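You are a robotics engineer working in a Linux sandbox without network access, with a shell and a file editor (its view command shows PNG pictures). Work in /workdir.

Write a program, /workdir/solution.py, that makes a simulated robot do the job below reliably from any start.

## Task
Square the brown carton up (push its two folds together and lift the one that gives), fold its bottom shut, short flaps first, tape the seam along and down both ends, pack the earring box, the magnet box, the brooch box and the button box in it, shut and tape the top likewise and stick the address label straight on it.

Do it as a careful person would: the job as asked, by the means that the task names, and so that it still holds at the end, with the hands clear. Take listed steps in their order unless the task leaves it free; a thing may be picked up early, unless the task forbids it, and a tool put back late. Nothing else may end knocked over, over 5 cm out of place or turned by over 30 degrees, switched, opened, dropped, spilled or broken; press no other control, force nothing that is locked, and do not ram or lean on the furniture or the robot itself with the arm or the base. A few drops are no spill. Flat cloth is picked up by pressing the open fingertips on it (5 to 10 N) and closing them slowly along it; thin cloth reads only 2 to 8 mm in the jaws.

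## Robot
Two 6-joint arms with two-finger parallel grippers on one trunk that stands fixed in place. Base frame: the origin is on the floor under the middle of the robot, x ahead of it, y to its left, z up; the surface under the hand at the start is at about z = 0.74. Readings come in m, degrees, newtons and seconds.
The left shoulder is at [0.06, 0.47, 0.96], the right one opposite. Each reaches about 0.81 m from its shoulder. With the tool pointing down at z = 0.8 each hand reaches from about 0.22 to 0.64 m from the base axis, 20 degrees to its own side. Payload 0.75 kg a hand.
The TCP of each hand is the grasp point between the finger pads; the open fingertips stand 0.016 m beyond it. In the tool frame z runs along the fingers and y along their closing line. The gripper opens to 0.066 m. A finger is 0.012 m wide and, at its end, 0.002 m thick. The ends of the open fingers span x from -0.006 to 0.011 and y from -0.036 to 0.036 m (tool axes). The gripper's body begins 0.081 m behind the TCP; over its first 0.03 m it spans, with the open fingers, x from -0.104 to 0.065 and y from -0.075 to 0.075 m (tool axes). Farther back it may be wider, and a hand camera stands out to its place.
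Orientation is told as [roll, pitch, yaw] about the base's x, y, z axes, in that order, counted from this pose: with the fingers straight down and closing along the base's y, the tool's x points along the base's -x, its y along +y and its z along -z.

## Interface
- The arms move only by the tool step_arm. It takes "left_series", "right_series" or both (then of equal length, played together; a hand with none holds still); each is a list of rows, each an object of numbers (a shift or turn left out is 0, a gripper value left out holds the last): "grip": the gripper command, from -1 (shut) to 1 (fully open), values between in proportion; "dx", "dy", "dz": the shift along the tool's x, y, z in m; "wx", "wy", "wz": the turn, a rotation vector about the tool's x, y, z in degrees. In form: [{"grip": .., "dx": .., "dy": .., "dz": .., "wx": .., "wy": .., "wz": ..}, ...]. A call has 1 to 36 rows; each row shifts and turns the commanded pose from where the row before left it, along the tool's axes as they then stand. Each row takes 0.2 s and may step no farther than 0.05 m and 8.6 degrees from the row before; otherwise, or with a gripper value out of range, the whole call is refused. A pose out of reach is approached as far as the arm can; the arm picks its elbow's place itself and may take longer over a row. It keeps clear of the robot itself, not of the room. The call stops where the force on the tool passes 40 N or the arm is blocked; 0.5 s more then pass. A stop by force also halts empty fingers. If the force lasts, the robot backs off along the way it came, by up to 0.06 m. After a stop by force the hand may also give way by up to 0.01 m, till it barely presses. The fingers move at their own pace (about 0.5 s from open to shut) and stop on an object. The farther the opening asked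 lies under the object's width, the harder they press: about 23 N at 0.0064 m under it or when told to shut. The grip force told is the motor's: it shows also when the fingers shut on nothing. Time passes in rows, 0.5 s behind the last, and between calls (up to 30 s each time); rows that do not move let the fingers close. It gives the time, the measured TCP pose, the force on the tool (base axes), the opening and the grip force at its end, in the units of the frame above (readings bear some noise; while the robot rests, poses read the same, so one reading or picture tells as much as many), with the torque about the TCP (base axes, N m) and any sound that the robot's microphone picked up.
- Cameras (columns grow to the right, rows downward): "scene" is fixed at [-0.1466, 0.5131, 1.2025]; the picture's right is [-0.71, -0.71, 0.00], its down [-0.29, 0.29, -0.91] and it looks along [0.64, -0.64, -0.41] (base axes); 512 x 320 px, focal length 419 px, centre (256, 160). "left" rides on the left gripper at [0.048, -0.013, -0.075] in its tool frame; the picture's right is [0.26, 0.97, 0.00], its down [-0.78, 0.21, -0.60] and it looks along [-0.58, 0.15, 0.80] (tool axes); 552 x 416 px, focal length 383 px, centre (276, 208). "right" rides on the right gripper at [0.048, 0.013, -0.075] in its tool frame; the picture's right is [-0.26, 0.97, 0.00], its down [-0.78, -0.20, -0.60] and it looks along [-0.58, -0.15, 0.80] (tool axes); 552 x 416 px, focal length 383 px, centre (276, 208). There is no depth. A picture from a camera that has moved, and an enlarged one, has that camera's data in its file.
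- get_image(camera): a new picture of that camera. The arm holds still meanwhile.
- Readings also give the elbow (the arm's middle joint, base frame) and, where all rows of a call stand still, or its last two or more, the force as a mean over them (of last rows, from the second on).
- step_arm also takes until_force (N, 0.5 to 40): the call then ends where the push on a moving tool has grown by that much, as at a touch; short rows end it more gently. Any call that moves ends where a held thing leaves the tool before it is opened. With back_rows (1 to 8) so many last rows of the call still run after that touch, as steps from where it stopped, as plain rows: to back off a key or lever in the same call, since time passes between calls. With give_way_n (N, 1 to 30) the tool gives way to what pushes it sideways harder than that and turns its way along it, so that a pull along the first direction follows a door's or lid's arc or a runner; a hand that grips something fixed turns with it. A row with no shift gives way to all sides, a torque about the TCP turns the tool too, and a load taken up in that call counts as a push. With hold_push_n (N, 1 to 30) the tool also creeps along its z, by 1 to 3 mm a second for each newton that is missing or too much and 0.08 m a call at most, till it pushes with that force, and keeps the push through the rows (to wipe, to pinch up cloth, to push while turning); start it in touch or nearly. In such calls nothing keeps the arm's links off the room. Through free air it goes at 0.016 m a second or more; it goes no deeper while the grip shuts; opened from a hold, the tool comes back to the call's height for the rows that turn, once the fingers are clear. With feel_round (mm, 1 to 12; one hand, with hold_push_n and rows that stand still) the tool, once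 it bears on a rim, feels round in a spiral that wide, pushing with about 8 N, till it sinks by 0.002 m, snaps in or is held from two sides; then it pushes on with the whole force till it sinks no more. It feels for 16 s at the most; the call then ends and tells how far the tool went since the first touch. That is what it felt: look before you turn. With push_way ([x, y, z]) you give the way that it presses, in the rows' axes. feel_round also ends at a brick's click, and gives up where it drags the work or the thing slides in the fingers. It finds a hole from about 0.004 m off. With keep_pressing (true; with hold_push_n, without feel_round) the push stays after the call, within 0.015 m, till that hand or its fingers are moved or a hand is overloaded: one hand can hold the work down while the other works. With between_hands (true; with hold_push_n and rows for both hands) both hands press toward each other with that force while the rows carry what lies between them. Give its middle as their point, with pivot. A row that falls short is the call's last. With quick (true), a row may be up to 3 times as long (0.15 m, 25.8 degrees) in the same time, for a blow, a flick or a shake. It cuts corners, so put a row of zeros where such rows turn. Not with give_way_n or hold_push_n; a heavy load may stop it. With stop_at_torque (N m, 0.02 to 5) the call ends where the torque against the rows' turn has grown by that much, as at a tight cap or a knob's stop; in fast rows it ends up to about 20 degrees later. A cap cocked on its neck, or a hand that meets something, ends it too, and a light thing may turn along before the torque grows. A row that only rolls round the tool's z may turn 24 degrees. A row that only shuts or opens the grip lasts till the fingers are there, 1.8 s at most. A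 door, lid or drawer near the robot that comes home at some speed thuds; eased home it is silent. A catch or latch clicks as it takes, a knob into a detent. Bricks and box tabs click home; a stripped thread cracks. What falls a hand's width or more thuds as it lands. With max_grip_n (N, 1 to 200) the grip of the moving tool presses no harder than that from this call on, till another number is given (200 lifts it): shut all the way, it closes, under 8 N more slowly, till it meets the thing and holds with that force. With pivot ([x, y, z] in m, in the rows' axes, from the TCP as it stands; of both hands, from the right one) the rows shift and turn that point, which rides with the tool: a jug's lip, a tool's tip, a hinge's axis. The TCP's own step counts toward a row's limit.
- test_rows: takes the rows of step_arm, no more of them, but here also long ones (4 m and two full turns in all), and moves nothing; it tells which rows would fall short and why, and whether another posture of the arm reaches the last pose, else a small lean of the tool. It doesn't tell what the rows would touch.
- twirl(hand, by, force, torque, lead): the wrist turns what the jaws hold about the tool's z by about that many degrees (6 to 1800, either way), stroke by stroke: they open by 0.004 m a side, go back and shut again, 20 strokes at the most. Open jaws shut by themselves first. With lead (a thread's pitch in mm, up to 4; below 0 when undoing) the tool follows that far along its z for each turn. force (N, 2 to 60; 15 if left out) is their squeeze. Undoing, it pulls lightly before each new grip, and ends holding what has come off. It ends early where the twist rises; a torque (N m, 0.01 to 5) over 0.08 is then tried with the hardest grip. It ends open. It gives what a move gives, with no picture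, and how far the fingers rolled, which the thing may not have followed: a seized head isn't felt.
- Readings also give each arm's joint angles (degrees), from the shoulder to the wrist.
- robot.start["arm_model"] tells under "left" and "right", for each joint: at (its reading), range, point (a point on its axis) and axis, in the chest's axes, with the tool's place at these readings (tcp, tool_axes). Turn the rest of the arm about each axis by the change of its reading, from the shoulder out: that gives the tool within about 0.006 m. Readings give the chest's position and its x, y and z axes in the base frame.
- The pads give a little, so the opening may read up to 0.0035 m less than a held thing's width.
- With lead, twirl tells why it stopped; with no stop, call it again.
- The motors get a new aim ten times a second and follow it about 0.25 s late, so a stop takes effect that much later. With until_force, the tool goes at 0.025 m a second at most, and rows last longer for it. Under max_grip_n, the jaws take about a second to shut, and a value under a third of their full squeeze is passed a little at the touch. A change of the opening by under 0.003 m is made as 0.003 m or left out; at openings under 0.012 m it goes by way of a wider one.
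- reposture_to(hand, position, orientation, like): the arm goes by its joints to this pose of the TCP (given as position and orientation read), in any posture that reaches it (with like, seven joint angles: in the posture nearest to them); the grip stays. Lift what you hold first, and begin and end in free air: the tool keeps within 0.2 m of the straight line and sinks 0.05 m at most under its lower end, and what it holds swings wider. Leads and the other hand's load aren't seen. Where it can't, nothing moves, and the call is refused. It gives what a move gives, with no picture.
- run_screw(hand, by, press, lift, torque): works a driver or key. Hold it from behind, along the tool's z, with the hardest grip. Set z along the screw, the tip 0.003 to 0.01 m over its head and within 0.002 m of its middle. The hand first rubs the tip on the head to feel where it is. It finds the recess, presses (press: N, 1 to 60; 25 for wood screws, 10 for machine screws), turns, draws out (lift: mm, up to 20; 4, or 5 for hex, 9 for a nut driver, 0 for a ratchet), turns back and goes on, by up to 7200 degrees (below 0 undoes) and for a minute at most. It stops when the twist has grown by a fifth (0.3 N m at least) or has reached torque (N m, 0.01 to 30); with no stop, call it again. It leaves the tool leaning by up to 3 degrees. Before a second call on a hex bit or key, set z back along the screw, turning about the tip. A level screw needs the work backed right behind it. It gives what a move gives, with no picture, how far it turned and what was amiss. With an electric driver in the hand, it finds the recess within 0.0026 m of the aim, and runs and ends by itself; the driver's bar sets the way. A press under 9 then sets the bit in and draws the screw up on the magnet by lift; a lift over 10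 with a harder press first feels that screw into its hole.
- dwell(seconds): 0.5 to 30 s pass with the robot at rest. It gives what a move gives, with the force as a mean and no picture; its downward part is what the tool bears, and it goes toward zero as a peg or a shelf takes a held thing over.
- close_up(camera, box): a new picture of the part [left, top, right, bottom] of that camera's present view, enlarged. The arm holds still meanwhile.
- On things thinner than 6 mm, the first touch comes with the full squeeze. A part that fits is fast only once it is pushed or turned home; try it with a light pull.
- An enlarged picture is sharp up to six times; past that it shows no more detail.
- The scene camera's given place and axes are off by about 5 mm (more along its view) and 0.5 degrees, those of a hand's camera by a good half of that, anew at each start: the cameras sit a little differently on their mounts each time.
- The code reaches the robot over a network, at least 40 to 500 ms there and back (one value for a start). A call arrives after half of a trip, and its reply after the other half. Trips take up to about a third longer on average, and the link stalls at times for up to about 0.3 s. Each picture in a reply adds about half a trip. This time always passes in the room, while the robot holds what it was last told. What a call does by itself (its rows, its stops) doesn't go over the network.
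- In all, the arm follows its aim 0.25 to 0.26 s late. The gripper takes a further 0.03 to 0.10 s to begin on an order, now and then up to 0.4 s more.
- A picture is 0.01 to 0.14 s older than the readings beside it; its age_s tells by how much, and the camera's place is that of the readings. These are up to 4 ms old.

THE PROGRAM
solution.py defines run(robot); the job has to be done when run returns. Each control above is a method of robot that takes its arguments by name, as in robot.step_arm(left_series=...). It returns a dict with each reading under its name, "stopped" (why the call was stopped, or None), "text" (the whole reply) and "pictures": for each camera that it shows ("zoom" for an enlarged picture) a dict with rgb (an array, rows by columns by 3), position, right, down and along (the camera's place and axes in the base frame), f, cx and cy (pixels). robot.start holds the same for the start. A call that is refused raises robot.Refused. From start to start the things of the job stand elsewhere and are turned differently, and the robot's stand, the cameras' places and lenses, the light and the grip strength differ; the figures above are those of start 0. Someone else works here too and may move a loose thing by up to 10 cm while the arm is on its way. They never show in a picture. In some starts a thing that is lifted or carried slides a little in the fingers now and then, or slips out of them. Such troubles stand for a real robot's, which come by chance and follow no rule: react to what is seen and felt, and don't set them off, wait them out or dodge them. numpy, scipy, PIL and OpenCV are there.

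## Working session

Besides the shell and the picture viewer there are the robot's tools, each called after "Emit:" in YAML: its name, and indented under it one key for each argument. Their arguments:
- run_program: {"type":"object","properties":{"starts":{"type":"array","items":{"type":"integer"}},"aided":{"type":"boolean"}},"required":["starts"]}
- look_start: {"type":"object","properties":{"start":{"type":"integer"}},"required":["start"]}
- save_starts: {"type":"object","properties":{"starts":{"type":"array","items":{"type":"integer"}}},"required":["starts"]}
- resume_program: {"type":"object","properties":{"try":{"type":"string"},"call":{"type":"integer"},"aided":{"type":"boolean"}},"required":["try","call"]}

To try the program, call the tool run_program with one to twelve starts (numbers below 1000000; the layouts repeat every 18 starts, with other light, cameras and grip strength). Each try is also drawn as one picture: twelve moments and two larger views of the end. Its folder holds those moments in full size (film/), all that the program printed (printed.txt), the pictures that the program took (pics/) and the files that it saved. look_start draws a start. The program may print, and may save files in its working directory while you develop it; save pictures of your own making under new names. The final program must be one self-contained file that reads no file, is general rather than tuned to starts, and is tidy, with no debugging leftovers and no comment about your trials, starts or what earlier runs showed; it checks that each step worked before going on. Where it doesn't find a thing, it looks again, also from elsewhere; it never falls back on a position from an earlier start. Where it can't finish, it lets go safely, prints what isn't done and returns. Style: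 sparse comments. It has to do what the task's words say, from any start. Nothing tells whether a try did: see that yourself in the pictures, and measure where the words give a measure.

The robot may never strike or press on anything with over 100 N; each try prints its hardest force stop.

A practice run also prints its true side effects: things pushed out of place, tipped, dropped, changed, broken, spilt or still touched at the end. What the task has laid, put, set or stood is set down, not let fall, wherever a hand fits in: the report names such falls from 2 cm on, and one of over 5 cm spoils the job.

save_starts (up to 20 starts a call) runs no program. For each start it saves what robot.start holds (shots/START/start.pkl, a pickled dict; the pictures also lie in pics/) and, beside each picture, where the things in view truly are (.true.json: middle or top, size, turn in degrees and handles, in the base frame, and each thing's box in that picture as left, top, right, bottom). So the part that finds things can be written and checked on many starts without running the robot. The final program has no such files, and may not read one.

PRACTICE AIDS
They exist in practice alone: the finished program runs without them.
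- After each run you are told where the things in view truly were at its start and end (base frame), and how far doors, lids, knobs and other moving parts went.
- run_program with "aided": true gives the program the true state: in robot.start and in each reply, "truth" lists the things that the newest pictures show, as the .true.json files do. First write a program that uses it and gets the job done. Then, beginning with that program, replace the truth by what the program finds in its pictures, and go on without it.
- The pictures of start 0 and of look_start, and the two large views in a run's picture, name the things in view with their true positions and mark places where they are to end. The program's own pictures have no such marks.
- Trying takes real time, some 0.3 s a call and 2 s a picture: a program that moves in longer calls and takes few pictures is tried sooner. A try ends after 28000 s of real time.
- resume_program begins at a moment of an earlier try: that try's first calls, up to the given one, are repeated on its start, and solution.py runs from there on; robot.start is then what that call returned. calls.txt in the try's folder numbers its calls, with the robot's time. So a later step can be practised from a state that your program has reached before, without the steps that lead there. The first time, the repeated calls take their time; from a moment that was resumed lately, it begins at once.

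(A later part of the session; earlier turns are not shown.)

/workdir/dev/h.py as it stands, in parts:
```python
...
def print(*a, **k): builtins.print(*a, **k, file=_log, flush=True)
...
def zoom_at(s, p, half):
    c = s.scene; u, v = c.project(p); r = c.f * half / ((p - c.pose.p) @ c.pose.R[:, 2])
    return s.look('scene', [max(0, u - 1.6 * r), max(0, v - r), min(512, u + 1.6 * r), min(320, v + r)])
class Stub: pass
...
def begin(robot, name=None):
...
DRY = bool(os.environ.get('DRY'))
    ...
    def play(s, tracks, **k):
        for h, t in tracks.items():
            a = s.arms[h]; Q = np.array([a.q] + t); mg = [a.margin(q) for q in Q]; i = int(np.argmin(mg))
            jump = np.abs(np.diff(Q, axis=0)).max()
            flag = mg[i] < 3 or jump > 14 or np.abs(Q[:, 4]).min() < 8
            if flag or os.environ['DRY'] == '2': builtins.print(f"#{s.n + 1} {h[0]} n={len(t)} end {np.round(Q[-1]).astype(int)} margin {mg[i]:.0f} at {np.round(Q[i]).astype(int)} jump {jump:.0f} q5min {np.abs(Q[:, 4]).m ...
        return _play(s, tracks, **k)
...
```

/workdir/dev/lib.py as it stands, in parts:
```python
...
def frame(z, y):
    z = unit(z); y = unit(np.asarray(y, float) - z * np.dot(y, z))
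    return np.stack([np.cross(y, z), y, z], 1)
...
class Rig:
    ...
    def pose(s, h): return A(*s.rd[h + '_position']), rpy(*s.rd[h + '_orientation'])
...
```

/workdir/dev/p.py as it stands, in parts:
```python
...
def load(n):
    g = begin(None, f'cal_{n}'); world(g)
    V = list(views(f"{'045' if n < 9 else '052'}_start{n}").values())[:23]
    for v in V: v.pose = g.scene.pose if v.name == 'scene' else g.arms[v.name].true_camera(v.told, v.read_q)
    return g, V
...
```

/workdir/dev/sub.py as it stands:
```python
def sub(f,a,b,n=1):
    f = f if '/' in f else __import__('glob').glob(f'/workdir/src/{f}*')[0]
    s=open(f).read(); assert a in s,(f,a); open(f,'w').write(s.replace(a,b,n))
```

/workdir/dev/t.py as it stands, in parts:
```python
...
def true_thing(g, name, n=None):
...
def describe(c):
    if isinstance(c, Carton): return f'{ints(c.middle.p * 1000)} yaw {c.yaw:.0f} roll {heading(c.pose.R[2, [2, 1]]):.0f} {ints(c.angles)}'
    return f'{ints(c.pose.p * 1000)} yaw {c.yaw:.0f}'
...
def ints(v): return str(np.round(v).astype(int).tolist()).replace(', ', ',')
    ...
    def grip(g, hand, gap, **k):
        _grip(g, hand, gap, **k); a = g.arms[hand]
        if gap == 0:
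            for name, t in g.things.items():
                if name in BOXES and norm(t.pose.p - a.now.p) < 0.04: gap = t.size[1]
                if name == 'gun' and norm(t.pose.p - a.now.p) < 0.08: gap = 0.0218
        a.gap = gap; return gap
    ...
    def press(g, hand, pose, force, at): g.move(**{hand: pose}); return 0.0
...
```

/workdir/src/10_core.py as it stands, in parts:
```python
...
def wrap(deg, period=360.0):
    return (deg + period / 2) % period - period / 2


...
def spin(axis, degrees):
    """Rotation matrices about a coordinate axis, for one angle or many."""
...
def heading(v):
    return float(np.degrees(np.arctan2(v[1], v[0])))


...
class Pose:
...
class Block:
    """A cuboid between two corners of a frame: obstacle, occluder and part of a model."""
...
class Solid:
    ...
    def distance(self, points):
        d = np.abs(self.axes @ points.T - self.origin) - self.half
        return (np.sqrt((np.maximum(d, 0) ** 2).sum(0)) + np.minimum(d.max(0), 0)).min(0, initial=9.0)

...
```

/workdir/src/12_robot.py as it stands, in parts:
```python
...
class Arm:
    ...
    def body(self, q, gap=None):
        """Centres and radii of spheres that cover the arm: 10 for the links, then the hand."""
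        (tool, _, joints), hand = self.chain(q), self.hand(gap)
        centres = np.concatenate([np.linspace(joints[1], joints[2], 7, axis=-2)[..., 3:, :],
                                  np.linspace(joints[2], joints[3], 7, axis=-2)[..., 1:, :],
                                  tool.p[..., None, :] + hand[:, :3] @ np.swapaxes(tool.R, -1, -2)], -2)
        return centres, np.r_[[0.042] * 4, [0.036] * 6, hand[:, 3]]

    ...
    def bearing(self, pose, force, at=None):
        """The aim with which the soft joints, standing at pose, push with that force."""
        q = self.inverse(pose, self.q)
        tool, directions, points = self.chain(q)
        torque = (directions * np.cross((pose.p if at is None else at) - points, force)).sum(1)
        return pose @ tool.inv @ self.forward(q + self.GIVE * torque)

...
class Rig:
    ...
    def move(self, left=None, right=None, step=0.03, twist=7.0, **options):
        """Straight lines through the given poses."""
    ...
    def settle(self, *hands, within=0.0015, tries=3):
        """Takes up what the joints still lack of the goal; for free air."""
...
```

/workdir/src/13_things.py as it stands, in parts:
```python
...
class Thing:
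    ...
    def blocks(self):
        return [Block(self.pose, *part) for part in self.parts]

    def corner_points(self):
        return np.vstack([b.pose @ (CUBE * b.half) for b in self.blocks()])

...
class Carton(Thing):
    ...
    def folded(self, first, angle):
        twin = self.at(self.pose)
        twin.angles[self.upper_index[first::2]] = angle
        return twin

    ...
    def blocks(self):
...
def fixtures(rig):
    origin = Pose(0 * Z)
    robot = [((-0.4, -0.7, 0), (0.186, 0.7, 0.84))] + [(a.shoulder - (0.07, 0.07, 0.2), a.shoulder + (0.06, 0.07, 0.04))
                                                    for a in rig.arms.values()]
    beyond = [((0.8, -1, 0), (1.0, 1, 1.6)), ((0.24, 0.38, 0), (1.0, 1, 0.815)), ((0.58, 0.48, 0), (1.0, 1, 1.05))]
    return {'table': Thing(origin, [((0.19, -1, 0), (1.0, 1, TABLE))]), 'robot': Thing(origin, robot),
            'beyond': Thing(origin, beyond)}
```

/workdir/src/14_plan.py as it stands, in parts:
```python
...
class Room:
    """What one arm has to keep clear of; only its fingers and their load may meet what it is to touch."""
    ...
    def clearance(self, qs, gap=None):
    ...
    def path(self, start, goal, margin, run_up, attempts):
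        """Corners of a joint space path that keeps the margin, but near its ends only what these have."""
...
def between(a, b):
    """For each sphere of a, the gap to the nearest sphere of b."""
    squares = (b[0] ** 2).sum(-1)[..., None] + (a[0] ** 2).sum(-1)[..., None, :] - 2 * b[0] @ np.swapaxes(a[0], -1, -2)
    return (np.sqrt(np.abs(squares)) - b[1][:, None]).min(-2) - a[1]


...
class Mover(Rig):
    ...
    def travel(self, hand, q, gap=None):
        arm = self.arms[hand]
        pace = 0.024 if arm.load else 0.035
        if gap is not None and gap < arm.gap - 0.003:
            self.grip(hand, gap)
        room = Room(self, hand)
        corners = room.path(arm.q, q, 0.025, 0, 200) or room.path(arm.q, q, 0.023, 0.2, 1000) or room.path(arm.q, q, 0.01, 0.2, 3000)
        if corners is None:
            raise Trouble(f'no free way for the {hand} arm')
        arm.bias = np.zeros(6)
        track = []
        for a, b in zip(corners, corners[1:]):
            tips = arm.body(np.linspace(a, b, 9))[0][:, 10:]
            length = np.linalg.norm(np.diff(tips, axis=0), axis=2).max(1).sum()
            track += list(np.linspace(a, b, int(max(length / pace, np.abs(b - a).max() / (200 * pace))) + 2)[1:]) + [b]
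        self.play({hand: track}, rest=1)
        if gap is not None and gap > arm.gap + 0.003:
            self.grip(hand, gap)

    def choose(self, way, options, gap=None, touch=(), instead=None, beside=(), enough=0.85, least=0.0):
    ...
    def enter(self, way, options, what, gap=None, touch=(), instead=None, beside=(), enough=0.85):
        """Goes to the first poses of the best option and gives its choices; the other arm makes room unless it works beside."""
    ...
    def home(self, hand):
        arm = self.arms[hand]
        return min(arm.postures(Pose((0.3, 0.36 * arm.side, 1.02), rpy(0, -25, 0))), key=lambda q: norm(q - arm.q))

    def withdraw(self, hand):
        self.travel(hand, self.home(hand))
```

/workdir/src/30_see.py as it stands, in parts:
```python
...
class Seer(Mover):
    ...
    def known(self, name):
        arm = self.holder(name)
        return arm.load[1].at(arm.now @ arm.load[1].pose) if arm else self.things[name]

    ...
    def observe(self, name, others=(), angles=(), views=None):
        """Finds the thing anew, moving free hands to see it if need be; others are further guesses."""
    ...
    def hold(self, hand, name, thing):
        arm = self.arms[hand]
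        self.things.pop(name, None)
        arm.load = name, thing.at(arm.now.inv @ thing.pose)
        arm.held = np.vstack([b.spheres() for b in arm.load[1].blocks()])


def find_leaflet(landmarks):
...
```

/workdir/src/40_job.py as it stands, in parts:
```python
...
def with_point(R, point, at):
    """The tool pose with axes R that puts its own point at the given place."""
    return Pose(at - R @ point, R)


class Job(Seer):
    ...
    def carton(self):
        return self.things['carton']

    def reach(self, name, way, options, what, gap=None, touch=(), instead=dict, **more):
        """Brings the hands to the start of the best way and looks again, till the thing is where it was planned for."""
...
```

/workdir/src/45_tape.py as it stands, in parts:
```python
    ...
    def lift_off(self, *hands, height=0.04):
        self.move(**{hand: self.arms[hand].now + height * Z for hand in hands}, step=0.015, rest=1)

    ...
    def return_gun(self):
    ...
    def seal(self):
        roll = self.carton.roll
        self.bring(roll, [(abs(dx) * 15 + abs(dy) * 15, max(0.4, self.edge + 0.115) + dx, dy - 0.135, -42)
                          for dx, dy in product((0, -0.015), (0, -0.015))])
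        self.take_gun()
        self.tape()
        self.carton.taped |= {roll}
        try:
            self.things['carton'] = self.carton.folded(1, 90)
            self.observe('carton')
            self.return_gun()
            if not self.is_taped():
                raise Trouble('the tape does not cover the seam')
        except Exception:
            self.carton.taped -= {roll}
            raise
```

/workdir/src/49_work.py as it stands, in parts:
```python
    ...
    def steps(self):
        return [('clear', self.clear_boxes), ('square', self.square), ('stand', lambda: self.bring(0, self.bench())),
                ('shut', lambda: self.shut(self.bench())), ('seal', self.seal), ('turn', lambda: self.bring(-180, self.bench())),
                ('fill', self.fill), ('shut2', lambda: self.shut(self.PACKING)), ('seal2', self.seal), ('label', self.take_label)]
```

```bash
cd /workdir; dev/sv -r 075_start1 -c 3 -s 0.8 676 677 678 683 684 685; awk '$1>=674 && $1<=690 {print $1,$2,"cmd",$3,$4,$5,$6,$7,$8,"read",$9,$10,$11,$12,$13,$14,"F",$15,$16,$17}' runs/075_start1/lag.txt | cut -c1-200
```

```text
675.0 1.0 cmd -33.174 20.145 91.464 -49.238 47.833 76.172 read -33.536 22.465 91.806 -48.366 47.537 75.274 F -1.0 0.7 -6.9
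675.0 -1.0 cmd 47.501 18.302 93.966 48.406 41.108 -71.549 read 47.299 20.634 95.084 48.909 40.831 -72.7 F 0.1 0.4 -7.0
679.0 1.0 cmd -29.644 34.45 85.808 -26.713 55.845 111.008 read -29.413 34.922 84.598 -26.149 56.785 110.596 F 3.3 -0.2 3.8
680.0 1.0 cmd -29.644 34.45 85.808 -26.713 55.845 111.008 read -29.53 34.983 84.933 -26.194 56.257 110.675 F 4.9 -2.2 3.1
681.0 -1.0 cmd 51.728 21.502 109.145 20.455 31.011 -8.311 read 51.438 19.241 109.043 21.093 31.106 -8.89 F -2.1 -7.0 26.6
682.0 -1.0 cmd 51.728 21.502 109.145 20.455 31.011 -8.311 read 51.35 20.124 108.994 20.72 31.017 -8.427 F 1.1 -4.3 19.9
689.0 1.0 cmd -27.197 37.881 77.471 -25.407 67.254 114.107 read -27.465 38.462 77.187 -24.981 67.556 113.476 F -13.9 6.4 1.0
690.0 -1.0 cmd 58.371 22.142 106.681 4.233 29.682 14.933 read 58.355 22.362 106.072 4.231 30.241 14.643 F 0.9 0.7 5.1
```

View /workdir/tmp/m.png

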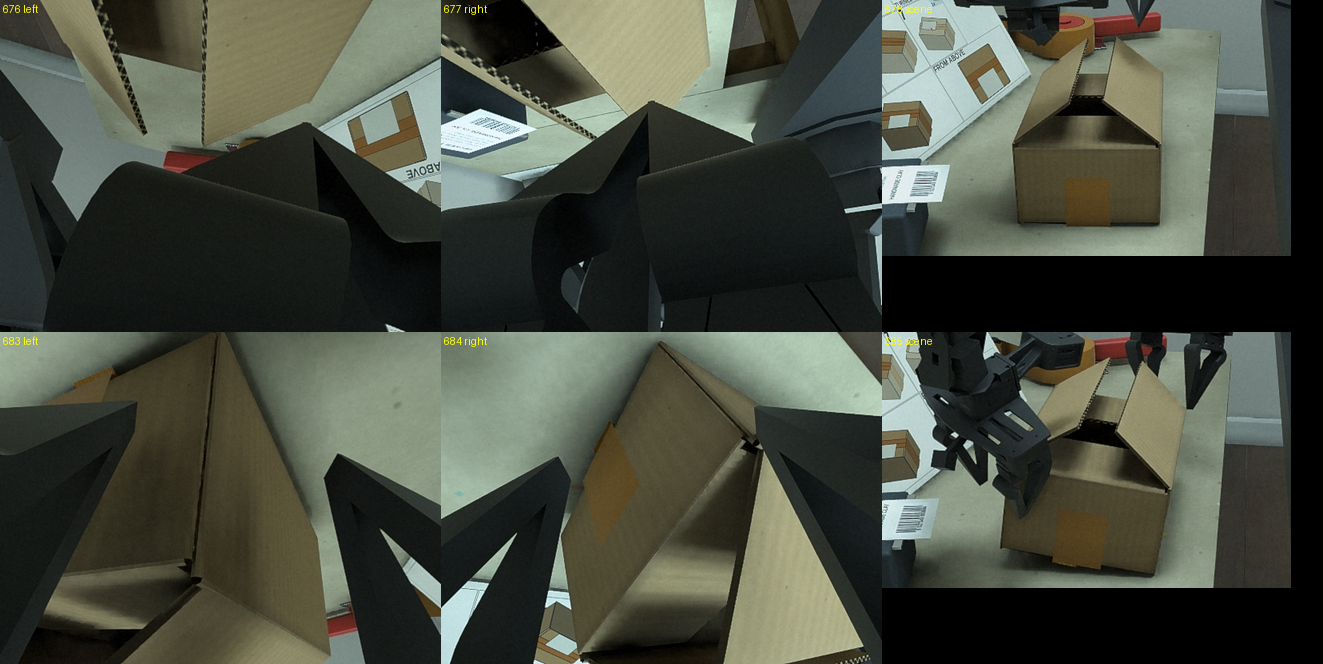

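```bash
cd /workdir; awk '$1>=768 {print $1,$2,"cmd",$3,$4,$5,$6,$7,$8,"read",$9,$10,$11,$12,$13,$14,"F",$15,$16,$17}' runs/075_start1/lag.txt | cut -c1-200; tail -8 runs/075_start1/calls.txt | cut -c1-300; cat > tmp/a.py <<'E'
import sys; sys.path.insert(0,'/workdir/dev')
from t import *
g=begin(None,'trouble_1')
a=g.left; print(a.read_q, a.now.p, a.now.R[:,2], a.shoulder, g.right.read_q, g.right.now.p)
c,r=a.body(a.read_q[None]); c=c[0]
T=Solid(g.things['robot'].blocks()); d=T.distance(c)-r
for i in np.argsort(d)[:10]: print(i,c[i],r[i],d[i])
print(between((c[:7],r[:7]),(c[12:],r[12:])))
print(between((c,r),g.right.body(g.right.read_q)).min())
print(c[:12])
E
python3 -B tmp/a.py
```

```text
768.0 1.0 cmd -40.437 51.823 60.918 -90.709 54.942 16.575 read -40.432 55.075 60.565 -89.854 54.584 15.709 F -2.9 1.6 -5.4
769.0 -1.0 cmd 91.122 15.578 80.765 -47.813 76.139 44.064 read 91.122 18.434 81.949 -47.235 75.97 44.838 F 0.5 1.0 -10.9
772.0 1.0 cmd -88.649 13.061 40.79 -104.856 -59.9 -103.206 read -88.744 15.734 40.592 -104.64 -59.805 -102.662 F 1.7 -6.9 1.4
773.0 1.0 cmd -115.11 31.064 60.489 -112.815 -70.572 -68.629 read -119.952 28.877 33.895 -113.803 -88.008 -79.673 F -8.6 -20.5 14.1
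767 1660.4 s step_arm
768 1662.6 s step_arm
769 1664.3 s step_arm
770 1664.6 s get_image
771 1665.2 s close_up
772 1676.4 s step_arm
773 1682.8 s step_arm
774 1683.9 s reposture_to
[-119.9031   28.709    34.2025 -113.894   -87.9249  -79.8487] [-0.042  -0.0524  1.2722] [ 0.7046 -0.6419 -0.3024] [0.06 0.47 0.96] [ 91.1504  17.7863  81.567  -47.0873  76.0846  44.6461] [0.1948 0.0028 1.0508]
0 [0.011  0.3847 1.0771] 0.042 0.03662883818449585
1 [-0.0054  0.3563  1.1162] 0.042 0.08211824111332708
2 [-0.0217  0.3279  1.1552] 0.042 0.12955143353641477
3 [-0.0381  0.2995  1.1943] 0.042 0.17852590524640263
4 [-0.0603  0.2609  1.217 ] 0.036 0.22664319053880652
5 [-0.0824  0.2223  1.2398] 0.036 0.27113387339735456
6 [-0.1046  0.1837  1.2626] 0.036 0.3171019496402146
25 [-0.1514  0.0113  1.2292] 0.031 0.358178390083406
7 [-0.1268  0.1451  1.2853] 0.036 0.36403844501669974
13 [-0.0628  0.0399  1.2529] 0.014 0.39885422526372877
[0.338  0.2934 0.2509 0.2112 0.1739 0.1339 0.1001]
0.06426188096037563
[[ 0.011   0.3847  1.0771]
 [-0.0054  0.3563  1.1162]
 [-0.0217  0.3279  1.1552]
 [-0.0381  0.2995  1.1943]
 [-0.0603  0.2609  1.217 ]
 [-0.0824  0.2223  1.2398]
 [-0.1046  0.1837  1.2626]
 [-0.1268  0.1451  1.2853]
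 [-0.149   0.1065  1.3081]
 [-0.1712  0.0679  1.3309]
 [-0.1439  0.0422  1.3171]
 [-0.1179  0.0178  1.3041]]
```

```bash
cd /workdir; ls runs/075_start1 runs/075_start1/film; grep -h -o "row [0-9]*: the arm would[^;]*" runs/*/log.txt | sed 's/row [0-9]*: //' | sort | uniq -c
```

```text
runs/075_start1:
calls.txt
ck_shut2_1.pkl
ck_trouble_1.pkl
film
film.png
lag.txt
log.txt
pics
printed.txt
solution.py
v

runs/075_start1/film:
00_1067s.png
01_1123s.png
02_1183s.png
03_1183s.png
04_1251s.png
05_1319s.png
06_1389s.png
07_1462s.png
08_1541s.png
09_1541s.png
10_1623s.png
11_1684s.png
      3 the arm would meet the robot's body
```

```bash
cd /workdir; cat > tmp/e.py <<'E'
from sub import sub
sub('13', """    robot = [((-0.4, -0.7, 0), (0.186, 0.7, 0.84))] + [(a.shoulder - (0.07, 0.07, 0.2), a.shoulder + (0.06, 0.07, 0.04))
                                                    for a in rig.arms.values()]
""", """    robot = [((-0.4, -0.7, 0), (0.186, 0.7, 0.84)), ((-0.6, -0.3, 0), (-0.05, 0.3, 1.8))]
    robot += [(arm.shoulder - (0.07, 0.07, 0.2), arm.shoulder + (0.06, 0.07, 0.04)) for arm in rig.arms.values()]
""")
sub('14', """        arm = self.arms[hand]
        pace = 0.024 if arm.load else 0.035
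        if gap is not None and gap < arm.gap - 0.003:
            self.grip(hand, gap)
        room = Room(self, hand)
""", """        arm, room = self.arms[hand], Room(self, hand)
        pace = 0.024 if arm.load else 0.035
        if gap is not None and abs(gap - arm.gap) > 0.003:
            for where in (arm.q, q, self.home(hand)):
                spare = [room.clearance(where, g)[0] for g in np.linspace(arm.gap, gap, 4)]
                if min(spare) > min(0.012, max(spare)) - 0.002:
                    break
            self.travel(hand, where)
            self.grip(hand, gap)
        if np.array_equal(q, arm.q):
            return
""")
sub('14', """        self.play({hand: track}, rest=1)
        if gap is not None and gap > arm.gap + 0.003:
            self.grip(hand, gap)
""", """        self.play({hand: track}, rest=1)
""")
sub('45', """            self.things['carton'] = self.carton.folded(1, 90)
            self.observe('carton')
            self.return_gun()
""", """            self.things['carton'] = self.carton.folded(1, 90)
            self.withdraw('left')
            self.observe('carton')
            self.return_gun()
""")
E
PYTHONPATH=dev python3 tmp/e.py
dev/go trouble_1 "g.carton.taped |= {-180}
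g.withdraw('left')
g.observe('carton')
g.return_gun()
print(g.is_taped())
mark(g,'seal2_1')
g.take_label()
show(g,'left')
g.look('left'); zoom_at(g, g.things['feeder'].pose @ vec(0,-0.03,0.075), 0.08)
print({k:v for k,v in g.truth.items() if 'label' in k})
mark(g,'pinch_1')"; dev/dry
```

```text
   path left 0.025 2 ends [-169.   61.]
#775 l n=31 end [-35 -32 130  16  61 -41] margin 10 at [-122   29   33 -110  -89  -79] jump 5 q5min 1 <<<
#775 hold the gun up: [0.13, 0.09, 80] {r: (59, 66)} 0s
#776 put the tape gun back: [0, 0, 5] {r: (10, 25)} 0s
True
#781 take the label: [22, 90] {l: (25, 17)} 0s
{'address label': {'name': 'address label', 'centre': [0.568, 0.21, 0.815], 'size': [0.076, 0.114, 0.0], 'yaw': -76.0, 'tilt': 0, 'foot_top_z': [0.814, 0.816], 'n': 774}, 'label feeder': {'name': 'label feeder', 'centre'
dry ok
```

Emit:
resume_program:
  try: "075_start1"
  call: 774
  aided: true

```text
start 1: the program ran to its end; ended at 1791 s after 44 calls; force stops 0; side effects: order label is still touched; picture: runs/076_start1/film.png
truly, at the start (base frame, m): brown carton middle [0.426, -0.021, 0.742], turned -97.0 degrees; earring box middle [0.309, 0.33, 0.753], turned -161.0 degrees; brown carton inside top [0.384, -0.016, 0.818], turned -97.0 degrees; magnet box middle [0.36, 0.175, 0.755], turned -72.0 degrees; brooch box middle [0.467, 0.209, 0.752], turned 169.0 degrees; button box middle [0.445, 0.319, 0.754], turned 4.0 degrees; address label middle [0.567, 0.21, 0.815], turned -76.0 degrees; brown carton front bottom flap middle [0.34, -0.011, 0.742], turned to 0.0 degrees (shut 90.0, open 0.0); brown carton left bottom flap middle [0.348, 0.018, 0.748], turned to 0.0 degrees (shut 90.0, open 0.0); brown carton back bottom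 flap middle [0.323, -0.16, 0.751], turned to 0.0 degrees (shut 90.0, open 0.0); brown carton left wall middle [0.43, 0.009, 0.748], turned to 2.0 degrees (shut 90.0, open 0.0); brown carton back wall middle [0.409, -0.17, 0.751], turned to 178.0 degrees (shut 90.0, open 0.0); brown carton left top flap middle [0.511, -0.001, 0.748], turned to 0.0 degrees (shut 90.0, open 0.0); brown carton front top flap middle [0.512, -0.031, 0.742], turned to 0.0 degrees (shut 90.0, open 0.0); brown carton back top flap middle [0.495, -0.18, 0.751], turned to 0.0 degrees (shut 90.0, open 0.0); carton leaflet middle [0.684, -0.096, 0.873], turned -101.0 degrees
truly, at the end (base frame, m): brown carton middle [0.512, -0.111, 0.79], turned -42.0 degrees; button box middle [0.445, -0.196, 0.787], turned -128.0 degrees; address label middle [0.568, 0.21, 0.821], turned -76.0 degrees; label feeder middle [0.593, 0.216, 0.777], turned -76.0 degrees; brown carton front top flap middle [0.492, -0.134, 0.861], turned to 52.5 degrees (shut 90.0, open 0.0); brown carton back top flap middle [0.435, -0.208, 0.861], turned to 53.3 degrees (shut 90.0, open 0.0); brown carton right top flap middle [0.514, -0.218, 0.835], turned to 88.8 degrees (shut 90.0, open 0.0); brown carton left top flap middle [0.413, -0.124, 0.835], turned to 88.8 degrees (shut 90.0, open 0.0); brown carton back wall middle [0.415, -0.231, 0.79], turned to 92.5 degrees (shut 90.0, open 0.0); brown carton left wall middle [0.384, -0.1, 0.79], turned to 87.5 degrees (shut 90.0, open 0.0); carton leaflet middle [0.7, -0.095, 0.873], turned -97.0 degrees; brown carton left bottom flap middle [0.413, -0.124, 0.745], turned to 89.7 degrees (shut 90.0, open 0.0); red tape gun middle [0.495, -0.437, 0.769], turned 25.0 degrees
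truly, parts that move: brown carton front bottom flap turns from 90 (shut) to 0 (open) degrees: 0 at the start, 0 to 90.1 on the way, 90 at the end; brown carton left bottom flap turns from 90 (shut) to 0 (open) degrees: 0 at the start, 0 to 89.7 on the way, 89.7 at the end; brown carton back bottom flap turns from 90 (shut) to 0 (open) degrees: 0 at the start, 0 to 0 on the way, 0 at the end; brown carton left wall turns from 90 (shut) to 0 (open) degrees: 2 at the start, 2 to 87.5 on the way, 87.5 at the end; brown carton back wall turns from 90 (shut) to 0 (open) degrees: 178 at the start, 92.5 to 178 on the way, 92.5 at the end; brown carton left top flap turns from 90 (shut) to 0 (open) degrees: 0 at the start, 0 to 149 on the way, 88.8 at the end; brown carton front top flap turns from 90 (shut) to 0 (open) degrees: 0 at the start, -40.9 to 90.3 on the way, 52.5 at the end; brown carton back top flap turns from 90 (shut) to 0 (open) degrees: 0 at the start, -45 to 90.3 on the way, 53.3 at the end
```

```bash
cd /workdir; tail -22 runs/076_start1/log.txt | cut -c1-330; dev/sv -c 2 -s 1.1 -4
```

```text
   path left 0.025 2 ends [-169.   61.]
   obs #776-781 carton [401,-137,793] yaw -45 roll 180 [87,90,90,90,90,90,90,90,90] d4 a0.71/252 s1.3 err [0,0,0] -0.1 [0,0,0,0,0,37,1,37,1] 0s
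#781 hold the gun up: [0.13, 0.09, 80] {r: (59, 66)} 0s
   obs #783-790 gun [505,-245,1082] yaw -74 d20 a0.61/159 s1.2 err [1,-3,0] 2s
#790 put the tape gun back: [0, 0, 15] {r: (12, 38)} 0s
   obs #797-799 gun [491,-442,772] yaw 25 d8 a0.70/95 s1.3 err [2,-2,0] 0.7 0s
      tape scene [-0.    0.   -0.01 -0.01 -0.3  -0.27 -0.27 -0.17 -0.18 -0.13 -0.08 -0.16 -0.19] [3 3 3 3 4 4 4 4 4 4 4 4 4]
      tape right [ 9.    9.    9.    8.99  0.   -0.04 -0.05 -0.09 -0.1  -0.01 -0.   -0.12  0.01] [0 0 0 0 4 4 4 4 4 4 4 4 4]
      tape left [ 9.06  9.7   0.18 -0.02 -0.09 -0.03 -0.03 -0.03 -0.03 -0.86 -0.1  -0.35  0.01] [0 2 4 4 4 4 4 4 4 3 4 3 4]
      tape right [ 9.    8.99  9.   -0.28 -0.14 -0.05 -0.03 -0.04 -0.09 -0.23 -0.04 -0.65 -0.46] [1 0 0 1 4 4 4 4 4 3 4 2 2]
False
MARK seal2_1 call 808 076_start1
#808 take the label: [22, -90] {l: (25, 18)} 0s
   unm #811-812 feeder [595,212,742] yaw -77 d1 a0.89/165 s1.1 err [0,0,-1] -0.2 0s
#816 l [0.517 0.197 0.829] err [1.5 0.9 5.7] [ 0.1 -1.2  0.5] F [-14.   9.  13.] gap 0.0004 q [-47  42 103  96  59 127]
{'address label': {'name': 'address label', 'centre': [0.568, 0.21, 0.821], 'size': [0.076, 0.114, 0.0], 'yaw': -76.0, 'tilt': 0, 'foot_top_z': [0.815, 0.827], 'n': 818}, 'label feeder': {'name': 'label feeder', 'centre': [0.593, 0.217, 0.777], 'size': [0.12, 0.118, 0.075], 'yaw': -76.0, 'tilt': 0, 'foot_top_z': [0.74, 0.815], '
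MARK pinch_1 call 818 076_start1
```

View /workdir/tmp/m.png

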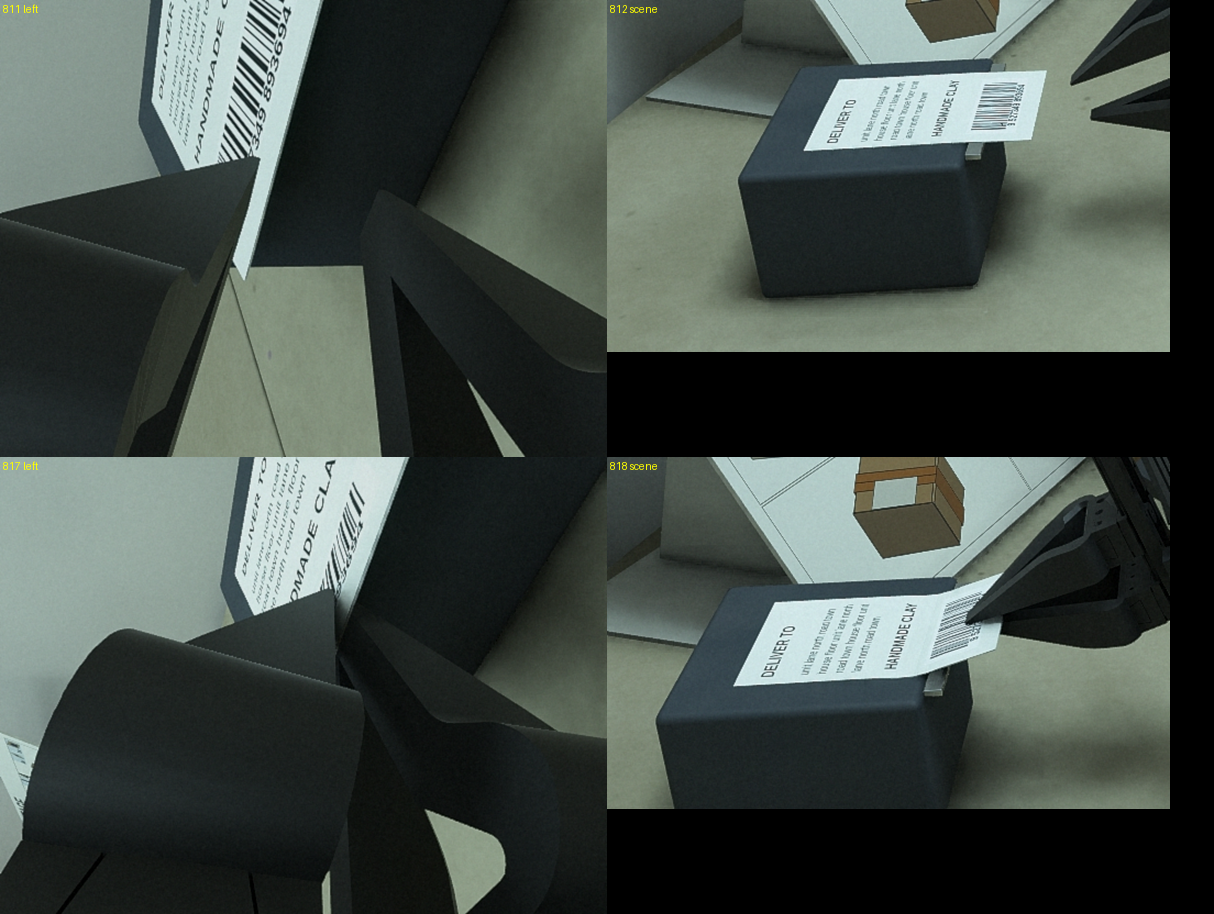

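```bash
cd /workdir
cat > tmp/lab.txt <<'E'
def lab(tag):
    n=g.n+1; p=g.left.now @ vec(0,0,0.05); zoom_at(g,p,0.1); t=g.truth['address label']
    print(tag, g.n, 'old' if t['n']<n else '', 'in tool', ints(g.left.now.inv @ (g.gauge @ vec(*t['centre']))*1000), {k:t[k] for k in ('centre','size','yaw','tilt','foot_top_z')}, g.left.gap, g.left.force)
E
dev/go seal_1 "$(cat tmp/lab.txt)
g.take_label()
lab('pinch')
on=g.left.goal; F=g.things['feeder'].pose
mark(g,'pinch_1')
for back,up in ((0,0.015),(0,0.035),(0.0,0.06),(0.02,0.09),(0.08,0.1)):
    g.move(left=on-back*F.R[:,1]+up*Z, step=0.008, rest=1); lab(f'{back} {up}')
g.look('left')
mark(g,'peeled_1')"; dev/dry
```

```text
#442 take the label: [22, -90] {l: (25, 18)} 0s
pinch 448 old in tool [4,-15,53] {'centre': [0.568, 0.21, 0.815], 'size': [0.076, 0.114, 0.0], 'yaw': -76.0, 'tilt': 0, 'foot_top_z': [0.814, 0.816]} 0 [-0.4 -7.  -2.2]
0 0.015 450 old in tool [4,-1,59] {'centre': [0.568, 0.21, 0.815], 'size': [0.076, 0.114, 0.0], 'yaw': -76.0, 'tilt': 0, 'foot_top_z': [0.814, 0.816]} 0 [-0.4 -7.  -2.2]
0 0.035 452 old in tool [4,17,66] {'centre': [0.568, 0.21, 0.815], 'size': [0.076, 0.114, 0.0], 'yaw': -76.0, 'tilt': 0, 'foot_top_z': [0.814, 0.816]} 0 [-0.4 -7.  -2.2]
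0.0 0.06 454 old in tool [4,41,76] {'centre': [0.568, 0.21, 0.815], 'size': [0.076, 0.114, 0.0], 'yaw': -76.0, 'tilt': 0, 'foot_top_z': [0.814, 0.816]} 0 [-0.4 -7.  -2.2]
0.02 0.09 456 old in tool [4,61,105] {'centre': [0.568, 0.21, 0.815], 'size': [0.076, 0.114, 0.0], 'yaw': -76.0, 'tilt': 0, 'foot_top_z': [0.814, 0.816]} 0 [-0.4 -7.  -2.2]
0.08 0.1 458 old in tool [4,48,165] {'centre': [0.568, 0.21, 0.815], 'size': [0.076, 0.114, 0.0], 'yaw': -76.0, 'tilt': 0, 'foot_top_z': [0.814, 0.816]} 0 [-0.4 -7.  -2.2]
dry ok
```

Emit:
resume_program:
  try: "072_start1"
  call: 442
  aided: true

```text
start 1: the program ran to its end; ended at 999 s after 19 calls; force stops 0; side effects: order label is still touched; picture: runs/077_start1/film.png
truly, at the start (base frame, m): brown carton middle [0.426, -0.021, 0.742], turned -97.0 degrees; earring box middle [0.309, 0.33, 0.753], turned -161.0 degrees; brown carton inside top [0.384, -0.016, 0.818], turned -97.0 degrees; magnet box middle [0.36, 0.175, 0.755], turned -72.0 degrees; brooch box middle [0.467, 0.209, 0.752], turned 169.0 degrees; button box middle [0.445, 0.319, 0.754], turned 4.0 degrees; address label middle [0.567, 0.21, 0.815], turned -76.0 degrees; brown carton front bottom flap middle [0.34, -0.011, 0.742], turned to 0.0 degrees (shut 90.0, open 0.0); brown carton left bottom flap middle [0.348, 0.018, 0.748], turned to 0.0 degrees (shut 90.0, open 0.0); brown carton back bottom flap middle [0.323, -0.16, 0.751], turned to 0.0 degrees (shut 90.0, open 0.0); brown carton left wall middle [0.43, 0.009, 0.748], turned to 2.0 degrees (shut 90.0, open 0.0); brown carton back wall middle [0.409, -0.17, 0.751], turned to 178.0 degrees (shut 90.0, open 0.0); brown carton left top flap middle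 [0.511, -0.001, 0.748], turned to 0.0 degrees (shut 90.0, open 0.0); brown carton front top flap middle [0.512, -0.031, 0.742], turned to 0.0 degrees (shut 90.0, open 0.0); brown carton back top flap middle [0.495, -0.18, 0.751], turned to 0.0 degrees (shut 90.0, open 0.0); carton leaflet middle [0.684, -0.096, 0.873], turned -101.0 degrees
truly, at the end (base frame, m): brown carton middle [0.355, -0.193, 0.864], turned -40.0 degrees; earring box middle [0.309, 0.33, 0.753], turned -161.0 degrees; brown carton inside top [0.404, -0.134, 0.906], turned -40.0 degrees; magnet box middle [0.271, 0.249, 0.755], turned -88.0 degrees; brooch box middle [0.361, 0.252, 0.752], turned -90.0 degrees; button box middle [0.445, 0.319, 0.754], turned 4.0 degrees; address label middle [0.481, 0.187, 0.894], turned -76.0 degrees; brown carton right bottom flap middle [0.46, -0.179, 0.908], turned to 90.0 degrees (shut 90.0, open 0.0); brown carton right wall middle [0.488, -0.205, 0.864], turned to 87.4 degrees (shut 90.0, open 0.0); label feeder middle [0.593, 0.217, 0.777], turned -76.0 degrees; brown carton front bottom flap middle [0.379, -0.164, 0.912], turned to 90.2 degrees (shut 90.0, open 0.0); brown carton back bottom flap middle [0.434, -0.109, 0.912], turned to 90.3 degrees (shut 90.0, open 0.0); brown carton right top flap middle [0.488, -0.205, 0.782], turned to 0.2 degrees (shut 90.0, open 0.0); brown carton back wall middle [0.459, -0.08, 0.864], turned to 92.6 degrees (shut 90.0, open 0.0); brown carton left wall middle [0.325, -0.067, 0.864], turned to 87.4 degrees (shut 90.0, open 0.0); red tape gun middle [0.494, -0.438, 0.769], turned 25.0 degrees
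truly, parts that move: brown carton front bottom flap turns from 90 (shut) to 0 (open) degrees: 0 at the start, 0 to 90.3 on the way, 90.2 at the end; brown carton left bottom flap turns from 90 (shut) to 0 (open) degrees: 0 at the start, 0 to 90 on the way, 90 at the end; brown carton back bottom flap turns from 90 (shut) to 0 (open) degrees: 0 at the start, 0 to 90.3 on the way, 90.3 at the end; brown carton left wall turns from 90 (shut) to 0 (open) degrees: 2 at the start, 2 to 87.4 on the way, 87.4 at the end; brown carton back wall turns from 90 (shut) to 0 (open) degrees: 178 at the start, 92.6 to 178 on the way, 92.6 at the end; brown carton left top flap turns from 90 (shut) to 0 (open) degrees: 0 at the start, 0 to 1.3 on the way, 1.2 at the end; brown carton front top flap turns from 90 (shut) to 0 (open) degrees: 0 at the start, 0 to 3.8 on the way, 1.4 at the end; brown carton back top flap turns from 90 (shut) to 0 (open) degrees: 0 at the start, -0.5 to 1.3 on the way, 0.2 at the end
```

```bash
cd /workdir; tail -12 runs/077_start1/log.txt | cut -c1-250; dev/sv -c 3 -s 0.85 -6
```

```text
#442 take the label: [22, -90] {l: (25, 18)} 0s
   unm #445-446 feeder [595,212,743] yaw -77 d1 a0.91/165 s1.1 err [0,0,0] -0.2 0s
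pinch 450  in tool [2,-14,51] {'centre': [0.568, 0.21, 0.821], 'size': [0.076, 0.114, 0.0], 'yaw': -76.0, 'tilt': 0, 'foot_top_z': [0.815, 0.827]} 0.0004 [-12.1   5.4  13.2]
MARK pinch_1 call 450 077_start1
0 0.015 452  in tool [2,-10,52] {'centre': [0.568, 0.211, 0.827], 'size': [0.076, 0.114, 0.0], 'yaw': -76.0, 'tilt': 11, 'foot_top_z': [0.815, 0.838]} 0.0 [ 7.6 -7.7 -7.6]
0 0.035 454  in tool [2,1,54] {'centre': [0.565, 0.211, 0.837], 'size': [0.076, 0.114, 0.0], 'yaw': -76.0, 'tilt': 24, 'foot_top_z': [0.815, 0.859]} 0.0 [ 7.2 -9.  -6.8]
0.0 0.06 456  in tool [2,10,52] {'centre': [0.56, 0.209, 0.854], 'size': [0.076, 0.114, 0.0], 'yaw': -76.0, 'tilt': 36, 'foot_top_z': [0.823, 0.884]} 0.0 [ 7.  -6.7 -6.1]
0.02 0.09 458  in tool [3,11,52] {'centre': [0.54, 0.202, 0.882], 'size': [0.076, 0.114, 0.0], 'yaw': -76.0, 'tilt': 36, 'foot_top_z': [0.851, 0.912]} 0.0 [10.  -7.6 -5.4]
0.08 0.1 460  in tool [2,11,53] {'centre': [0.482, 0.187, 0.894], 'size': [0.076, 0.114, 0.0], 'yaw': -76.0, 'tilt': 36, 'foot_top_z': [0.863, 0.924]} 0.0 [ 6.  -7.8 -6. ]
MARK peeled_1 call 461 077_start1
```

View /workdir/tmp/m.png

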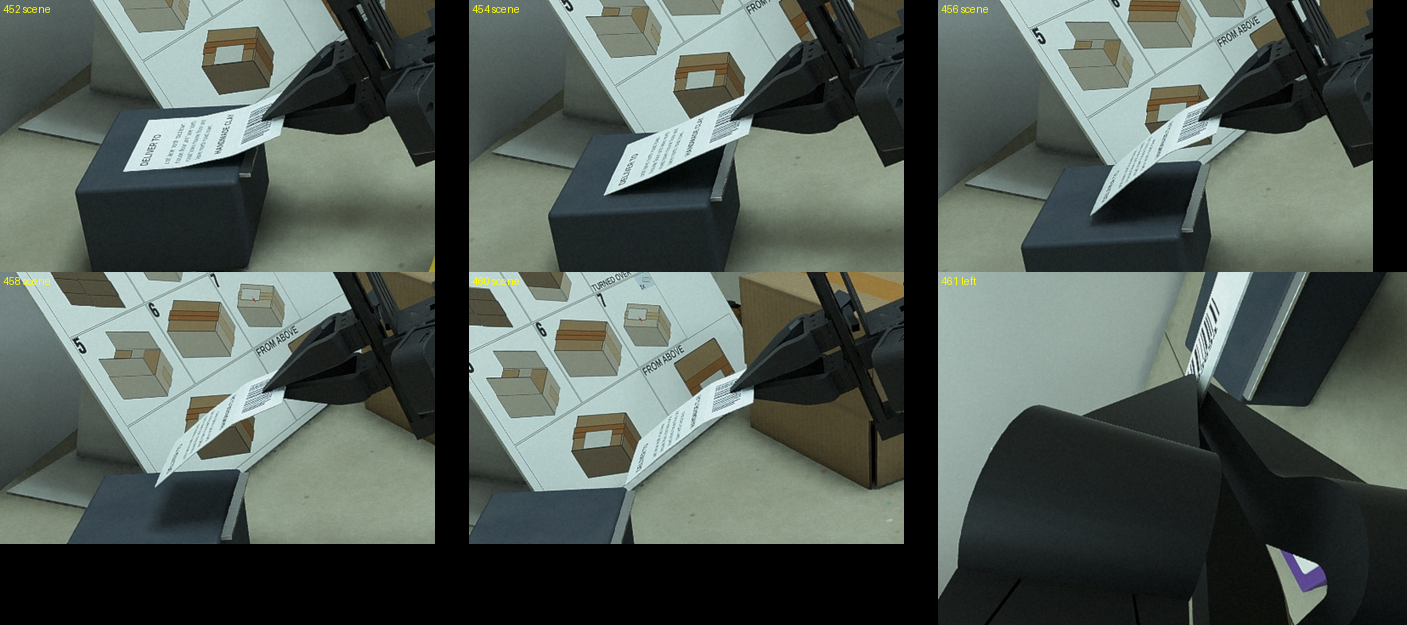

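```bash
cd /workdir; cat > tmp/e.py <<'E'
from sub import sub
sub('13', """def leaflet(foot):
""", """class Label(Thing):
    \"\"\"The frame lies in the middle of the edge that is pinched, x along the label, which droops by its one angle.\"\"\"
    LONG, WIDE = 0.114, 0.076

    def __init__(self, pose, droop=0.0):
        super().__init__(pose, None)
        self.angles = vec(droop)

    def joints(self):
        frames = [self.pose]
        for share in (0.68, 0.26, 0.06, 0):
            frames.append(frames[-1] @ Pose(X * self.LONG / 4, spin(1, share * self.angles[0])))
        return frames

    def blocks(self):
        return [Block(frame, (0, -self.WIDE / 2, 0), (self.LONG / 4, self.WIDE / 2, 0.0003), 'paper') for frame in self.joints()[:4]]

    def tumbles(self):
        return []

    @property
    def play(self):
        return vec(7 if self.angles[0] > 3 else 0.1)

    @property
    def middle(self):
        return self.joints()[2]


def leaflet(foot):
""")
E
PYTHONPATH=dev python3 tmp/e.py
cat > src/48_label.py <<'E'

    # ------------------------------------------------------------ label

    def take_label(self):
        def label(tilt):
            return self.things['feeder'].pose @ with_point(spin(2, 90) @ spin(1, tilt), 0.014 * X, vec(0, -0.0695, 0.0755))

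        def way(tilt, twist):
            on = label(tilt) @ with_point(spin(1, -90) @ DOWN @ spin(2, twist), TIP, 0.014 * X)
            back = -self.things['feeder'].pose.R[:, 1]
            return {'left': [on + 0.04 * back + 0.004 * Z, on, on + 0.008 * back + 0.035 * Z, on + 0.03 * back + 0.08 * Z]}

        options = [(abs(tilt - 22) / 50, tilt, twist) for tilt in (22, 28, 35) for twist in (90, -90)]
        tilt, twist = self.reach('feeder', way, options, 'take the label', 0.022)
        _, on, *away = way(tilt, twist)['left']
        self.move(left=on, step=0.008, rest=1)
        self.settle('left')
        self.grip('left', 0, rest=4, max_grip_n=200)
        self.hold('left', 'label', Label(self.left.now @ on.inv @ label(tilt), 14))
        self.move(left=away, step=0.008, rest=1)

    def label_way(self, side, tilt):
        """The label's far end comes down first, and the rest is laid down in an arc round it."""
        label = self.left.load[1]
        touching = with_point(spin(1, tilt), label.pose.inv @ label.joints()[-1].p, 0 * Z)
        arc = [Pose((-np.sqrt(0.1128 ** 2 - z * z), 0, z), touching.R) for z in np.linspace(touching.p[2], 0.016, 7)]
        place = self.carton.lid @ Pose((Label.LONG / 2, side * 0.034, 0))
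        return {'left': [place @ pose @ label.pose.inv for pose in [touching + 0.02 * Z, touching + 0.003 * Z] + arc[1:]]}

    def dab(self, lean, u, v):
        """The right fingertips, 0.04 apart, on either side of this place of the lid's frame."""
        return self.carton.lid @ with_point(spin(0, lean) @ spin(2, 90) @ DOWN, TIP + 0.006 * X, vec(u, v, 0))

    def lay_label(self):
        options = [(abs(tilt - 27) / 40 + 0.1 * (side > 0), side, tilt) for side in (1, -1) for tilt in (27, 33, 40)]
        self.enter(self.label_way, options, 'hold the label up', touch=['carton'])
        self.observe('label')
        side, tilt = self.reach('carton', self.label_way, options, 'lay the label')
        poses, v = self.label_way(side, tilt)['left'], side * 0.034
        self.move(left=poses[1], step=0.008, rest=1)
        self.settle('left')
        self.move(left=poses[2:], step=0.006, rest=1)
        self.settle('left')
        self.left.load, self.left.held = None, np.zeros((0, 4))
        way = lambda lean: {'right': [self.dab(lean, 0.025, v) + Z * up for up in (0.04, 0)]}
        lean, = self.enter(way, [(abs(lean - 30) / 100, lean) for lean in (30, 20, 40)], 'hold the label down', 0.04, ['carton'], beside=None)
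        self.settle('right')
        on = way(lean)['right'][1]
        beyond = self.press('right', on, -12 * Z, on @ TIP)
        self.move(left=poses[-1] + 0.004 * Z, grip=-0.6, rest=3)
        self.move(left=poses[-1] + 0.008 * Z - 0.045 * self.carton.lid.R[:, 0], step=0.005, rest=1)
        self.lift_off('right', height=0.03)
        self.things['label'] = Label(self.carton.lid @ Pose((-Label.LONG / 2, v, 0.0003)))
        self.withdraw('left')
        return lean, v, beyond

    def smooth_label(self, lean, v, beyond):
        for u, dv in product((0.028, 0.009, -0.009, -0.028), (0, 0.024, -0.024)):
            on = self.dab(lean, u, v + dv) - beyond * Z
            self.move(right=[on + 0.015 * Z, on, self.right.bearing(on, -12 * Z, on @ TIP)], step=0.01, rest=2)
            self.move(right=on + 0.015 * Z, step=0.012)
        self.lift_off('right')

    def stick_label(self):
        self.take_label()
        self.smooth_label(*self.lay_label())
        self.observe('label')
E
sed -i "s/('label', self.take_label)/('label', self.stick_label)/" src/49_work.py
cat > tmp/lab.txt <<'E'
def lab(tag=''):
    if DRY: return
    n=g.n+1; L=g.carton.lid; zoom_at(g,L @ vec(0,0,0.02),0.1); t=g.truth['address label']; c=true_thing(g,'carton',n)
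    print(tag, g.n, 'old' if t['n']<n else '', 'in lid', ints(L.inv @ (g.gauge @ vec(*t['centre']))*1000), {k:t[k] for k in ('yaw','tilt','foot_top_z')}, 'lid yaw', round(g.carton.yaw), c and describe(c.at(g.gauge @ c.pose))[:28], g.left.gap, ints(g.left.force), ints(g.right.force))
def after(*names):
    for name in names:
        def wrap_(f, name=name):
            def w(s,*a,**k):
                r=f(s,*a,**k); lab(name+' '+','.join(x for x in k if x in HANDS)); return r
            return w
        setattr(Job,name,wrap_(getattr(Job,name)))
E
cat >> dev/t.py <<'E'
_versus = versus
def versus(g, name, n):
    if name != 'label': return _versus(g, name, n)
    t = g.truth.get('address label'); mine = g.known(name); P = mine.corner_points()
    return f"err {ints(((P.min(0) + P.max(0)) / 2 - g.gauge @ vec(*t['centre'])) * 1000)} yaw {wrap(mine.yaw - t['yaw'] - heading(g.gauge.R[:, 0]), 90):.1f} droop {mine.angles[0]:.0f} true {t['tilt']} {t['foot_top_z']}" if t and t['n'] >= n and hasattr(g, 'gauge') else ''
E
dev/go seal_1 "$(cat tmp/lab.txt)
g.take_label()
after('move')
a=g.lay_label()
print(a); lab('laid'); mark(g,'laid_1',a=a)
Job.move=Rig.move
g.smooth_label(*a); lab('smooth')
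g.observe('label')
mark(g,'label_1')"; dev/dry
```

```text
#442 take the label: [22, -90] {l: (25, 18)} 0s
#448 hold the label up: [-1, 27] {l: (29, 30)} 0s
#449 lay the label: [-1, 27] {l: (29, 30)} 0s
#452 hold the label down: [30] {r: (60, 20)} 0s
Traceback (most recent call last):
  File "<string>", line 2, in <module>
    import runpy; runpy.run_path('/workdir/solution.py')['run'](None); print('dry ok')
                  ~~~~~~~~~~~~~~~~~~~~~~~~~~~~~~~~~~~~~~~~~~~~~^^^^^^
  File "/workdir/solution.py", line 19, in run
    a=g.lay_label()
  File "m.py", line 2034, in lay_label
    lean, = self.enter(way, [(abs(lean - 30) / 100, lean) for lean in (30, 20, 40)], 'hold the label down', 0.04, ['carton'], beside=None)
            ~~~~~~~~~~^^^^^^^^^^^^^^^^^^^^^^^^^^^^^^^^^^^^^^^^^^^^^^^^^^^^^^^^^^^^^^^^^^^^^^^^^^^^^^^^^^^^^^^^^^^^^^^^^^^^^^^^^^^^^^^^^^^^
  File "/workdir/dev/h.py", line 190, in enter_
    return _enter(s, way, options, what, gap, touch, instead, beside, **k)
  File "m.py", line 850, in enter
    if other in tracks and not len(beside):
                               ~~~^^^^^^^^
TypeError: object of type 'NoneType' has no len()
```

```bash
cd /workdir; sed -i "s/'hold the label down', 0.04, \['carton'\], beside=None)/'hold the label down', 0.04, ['carton'], beside=[self.left.q])/" src/48_label.py; dev/dry
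```

```text
#442 take the label: [22, -90] {l: (25, 18)} 0s
#448 hold the label up: [-1, 27] {l: (29, 30)} 0s
#449 lay the label: [-1, 27] {l: (29, 30)} 0s
#452 hold the label down: [30] {r: (60, 20)} 0s
#459 l n=18 end [-35 -32 130  16  61 -41] margin 36 at [-76  31  89 -92 -31 -15] jump 6 q5min 1 <<<
(30, -0.034, 0.0)
dry ok
```

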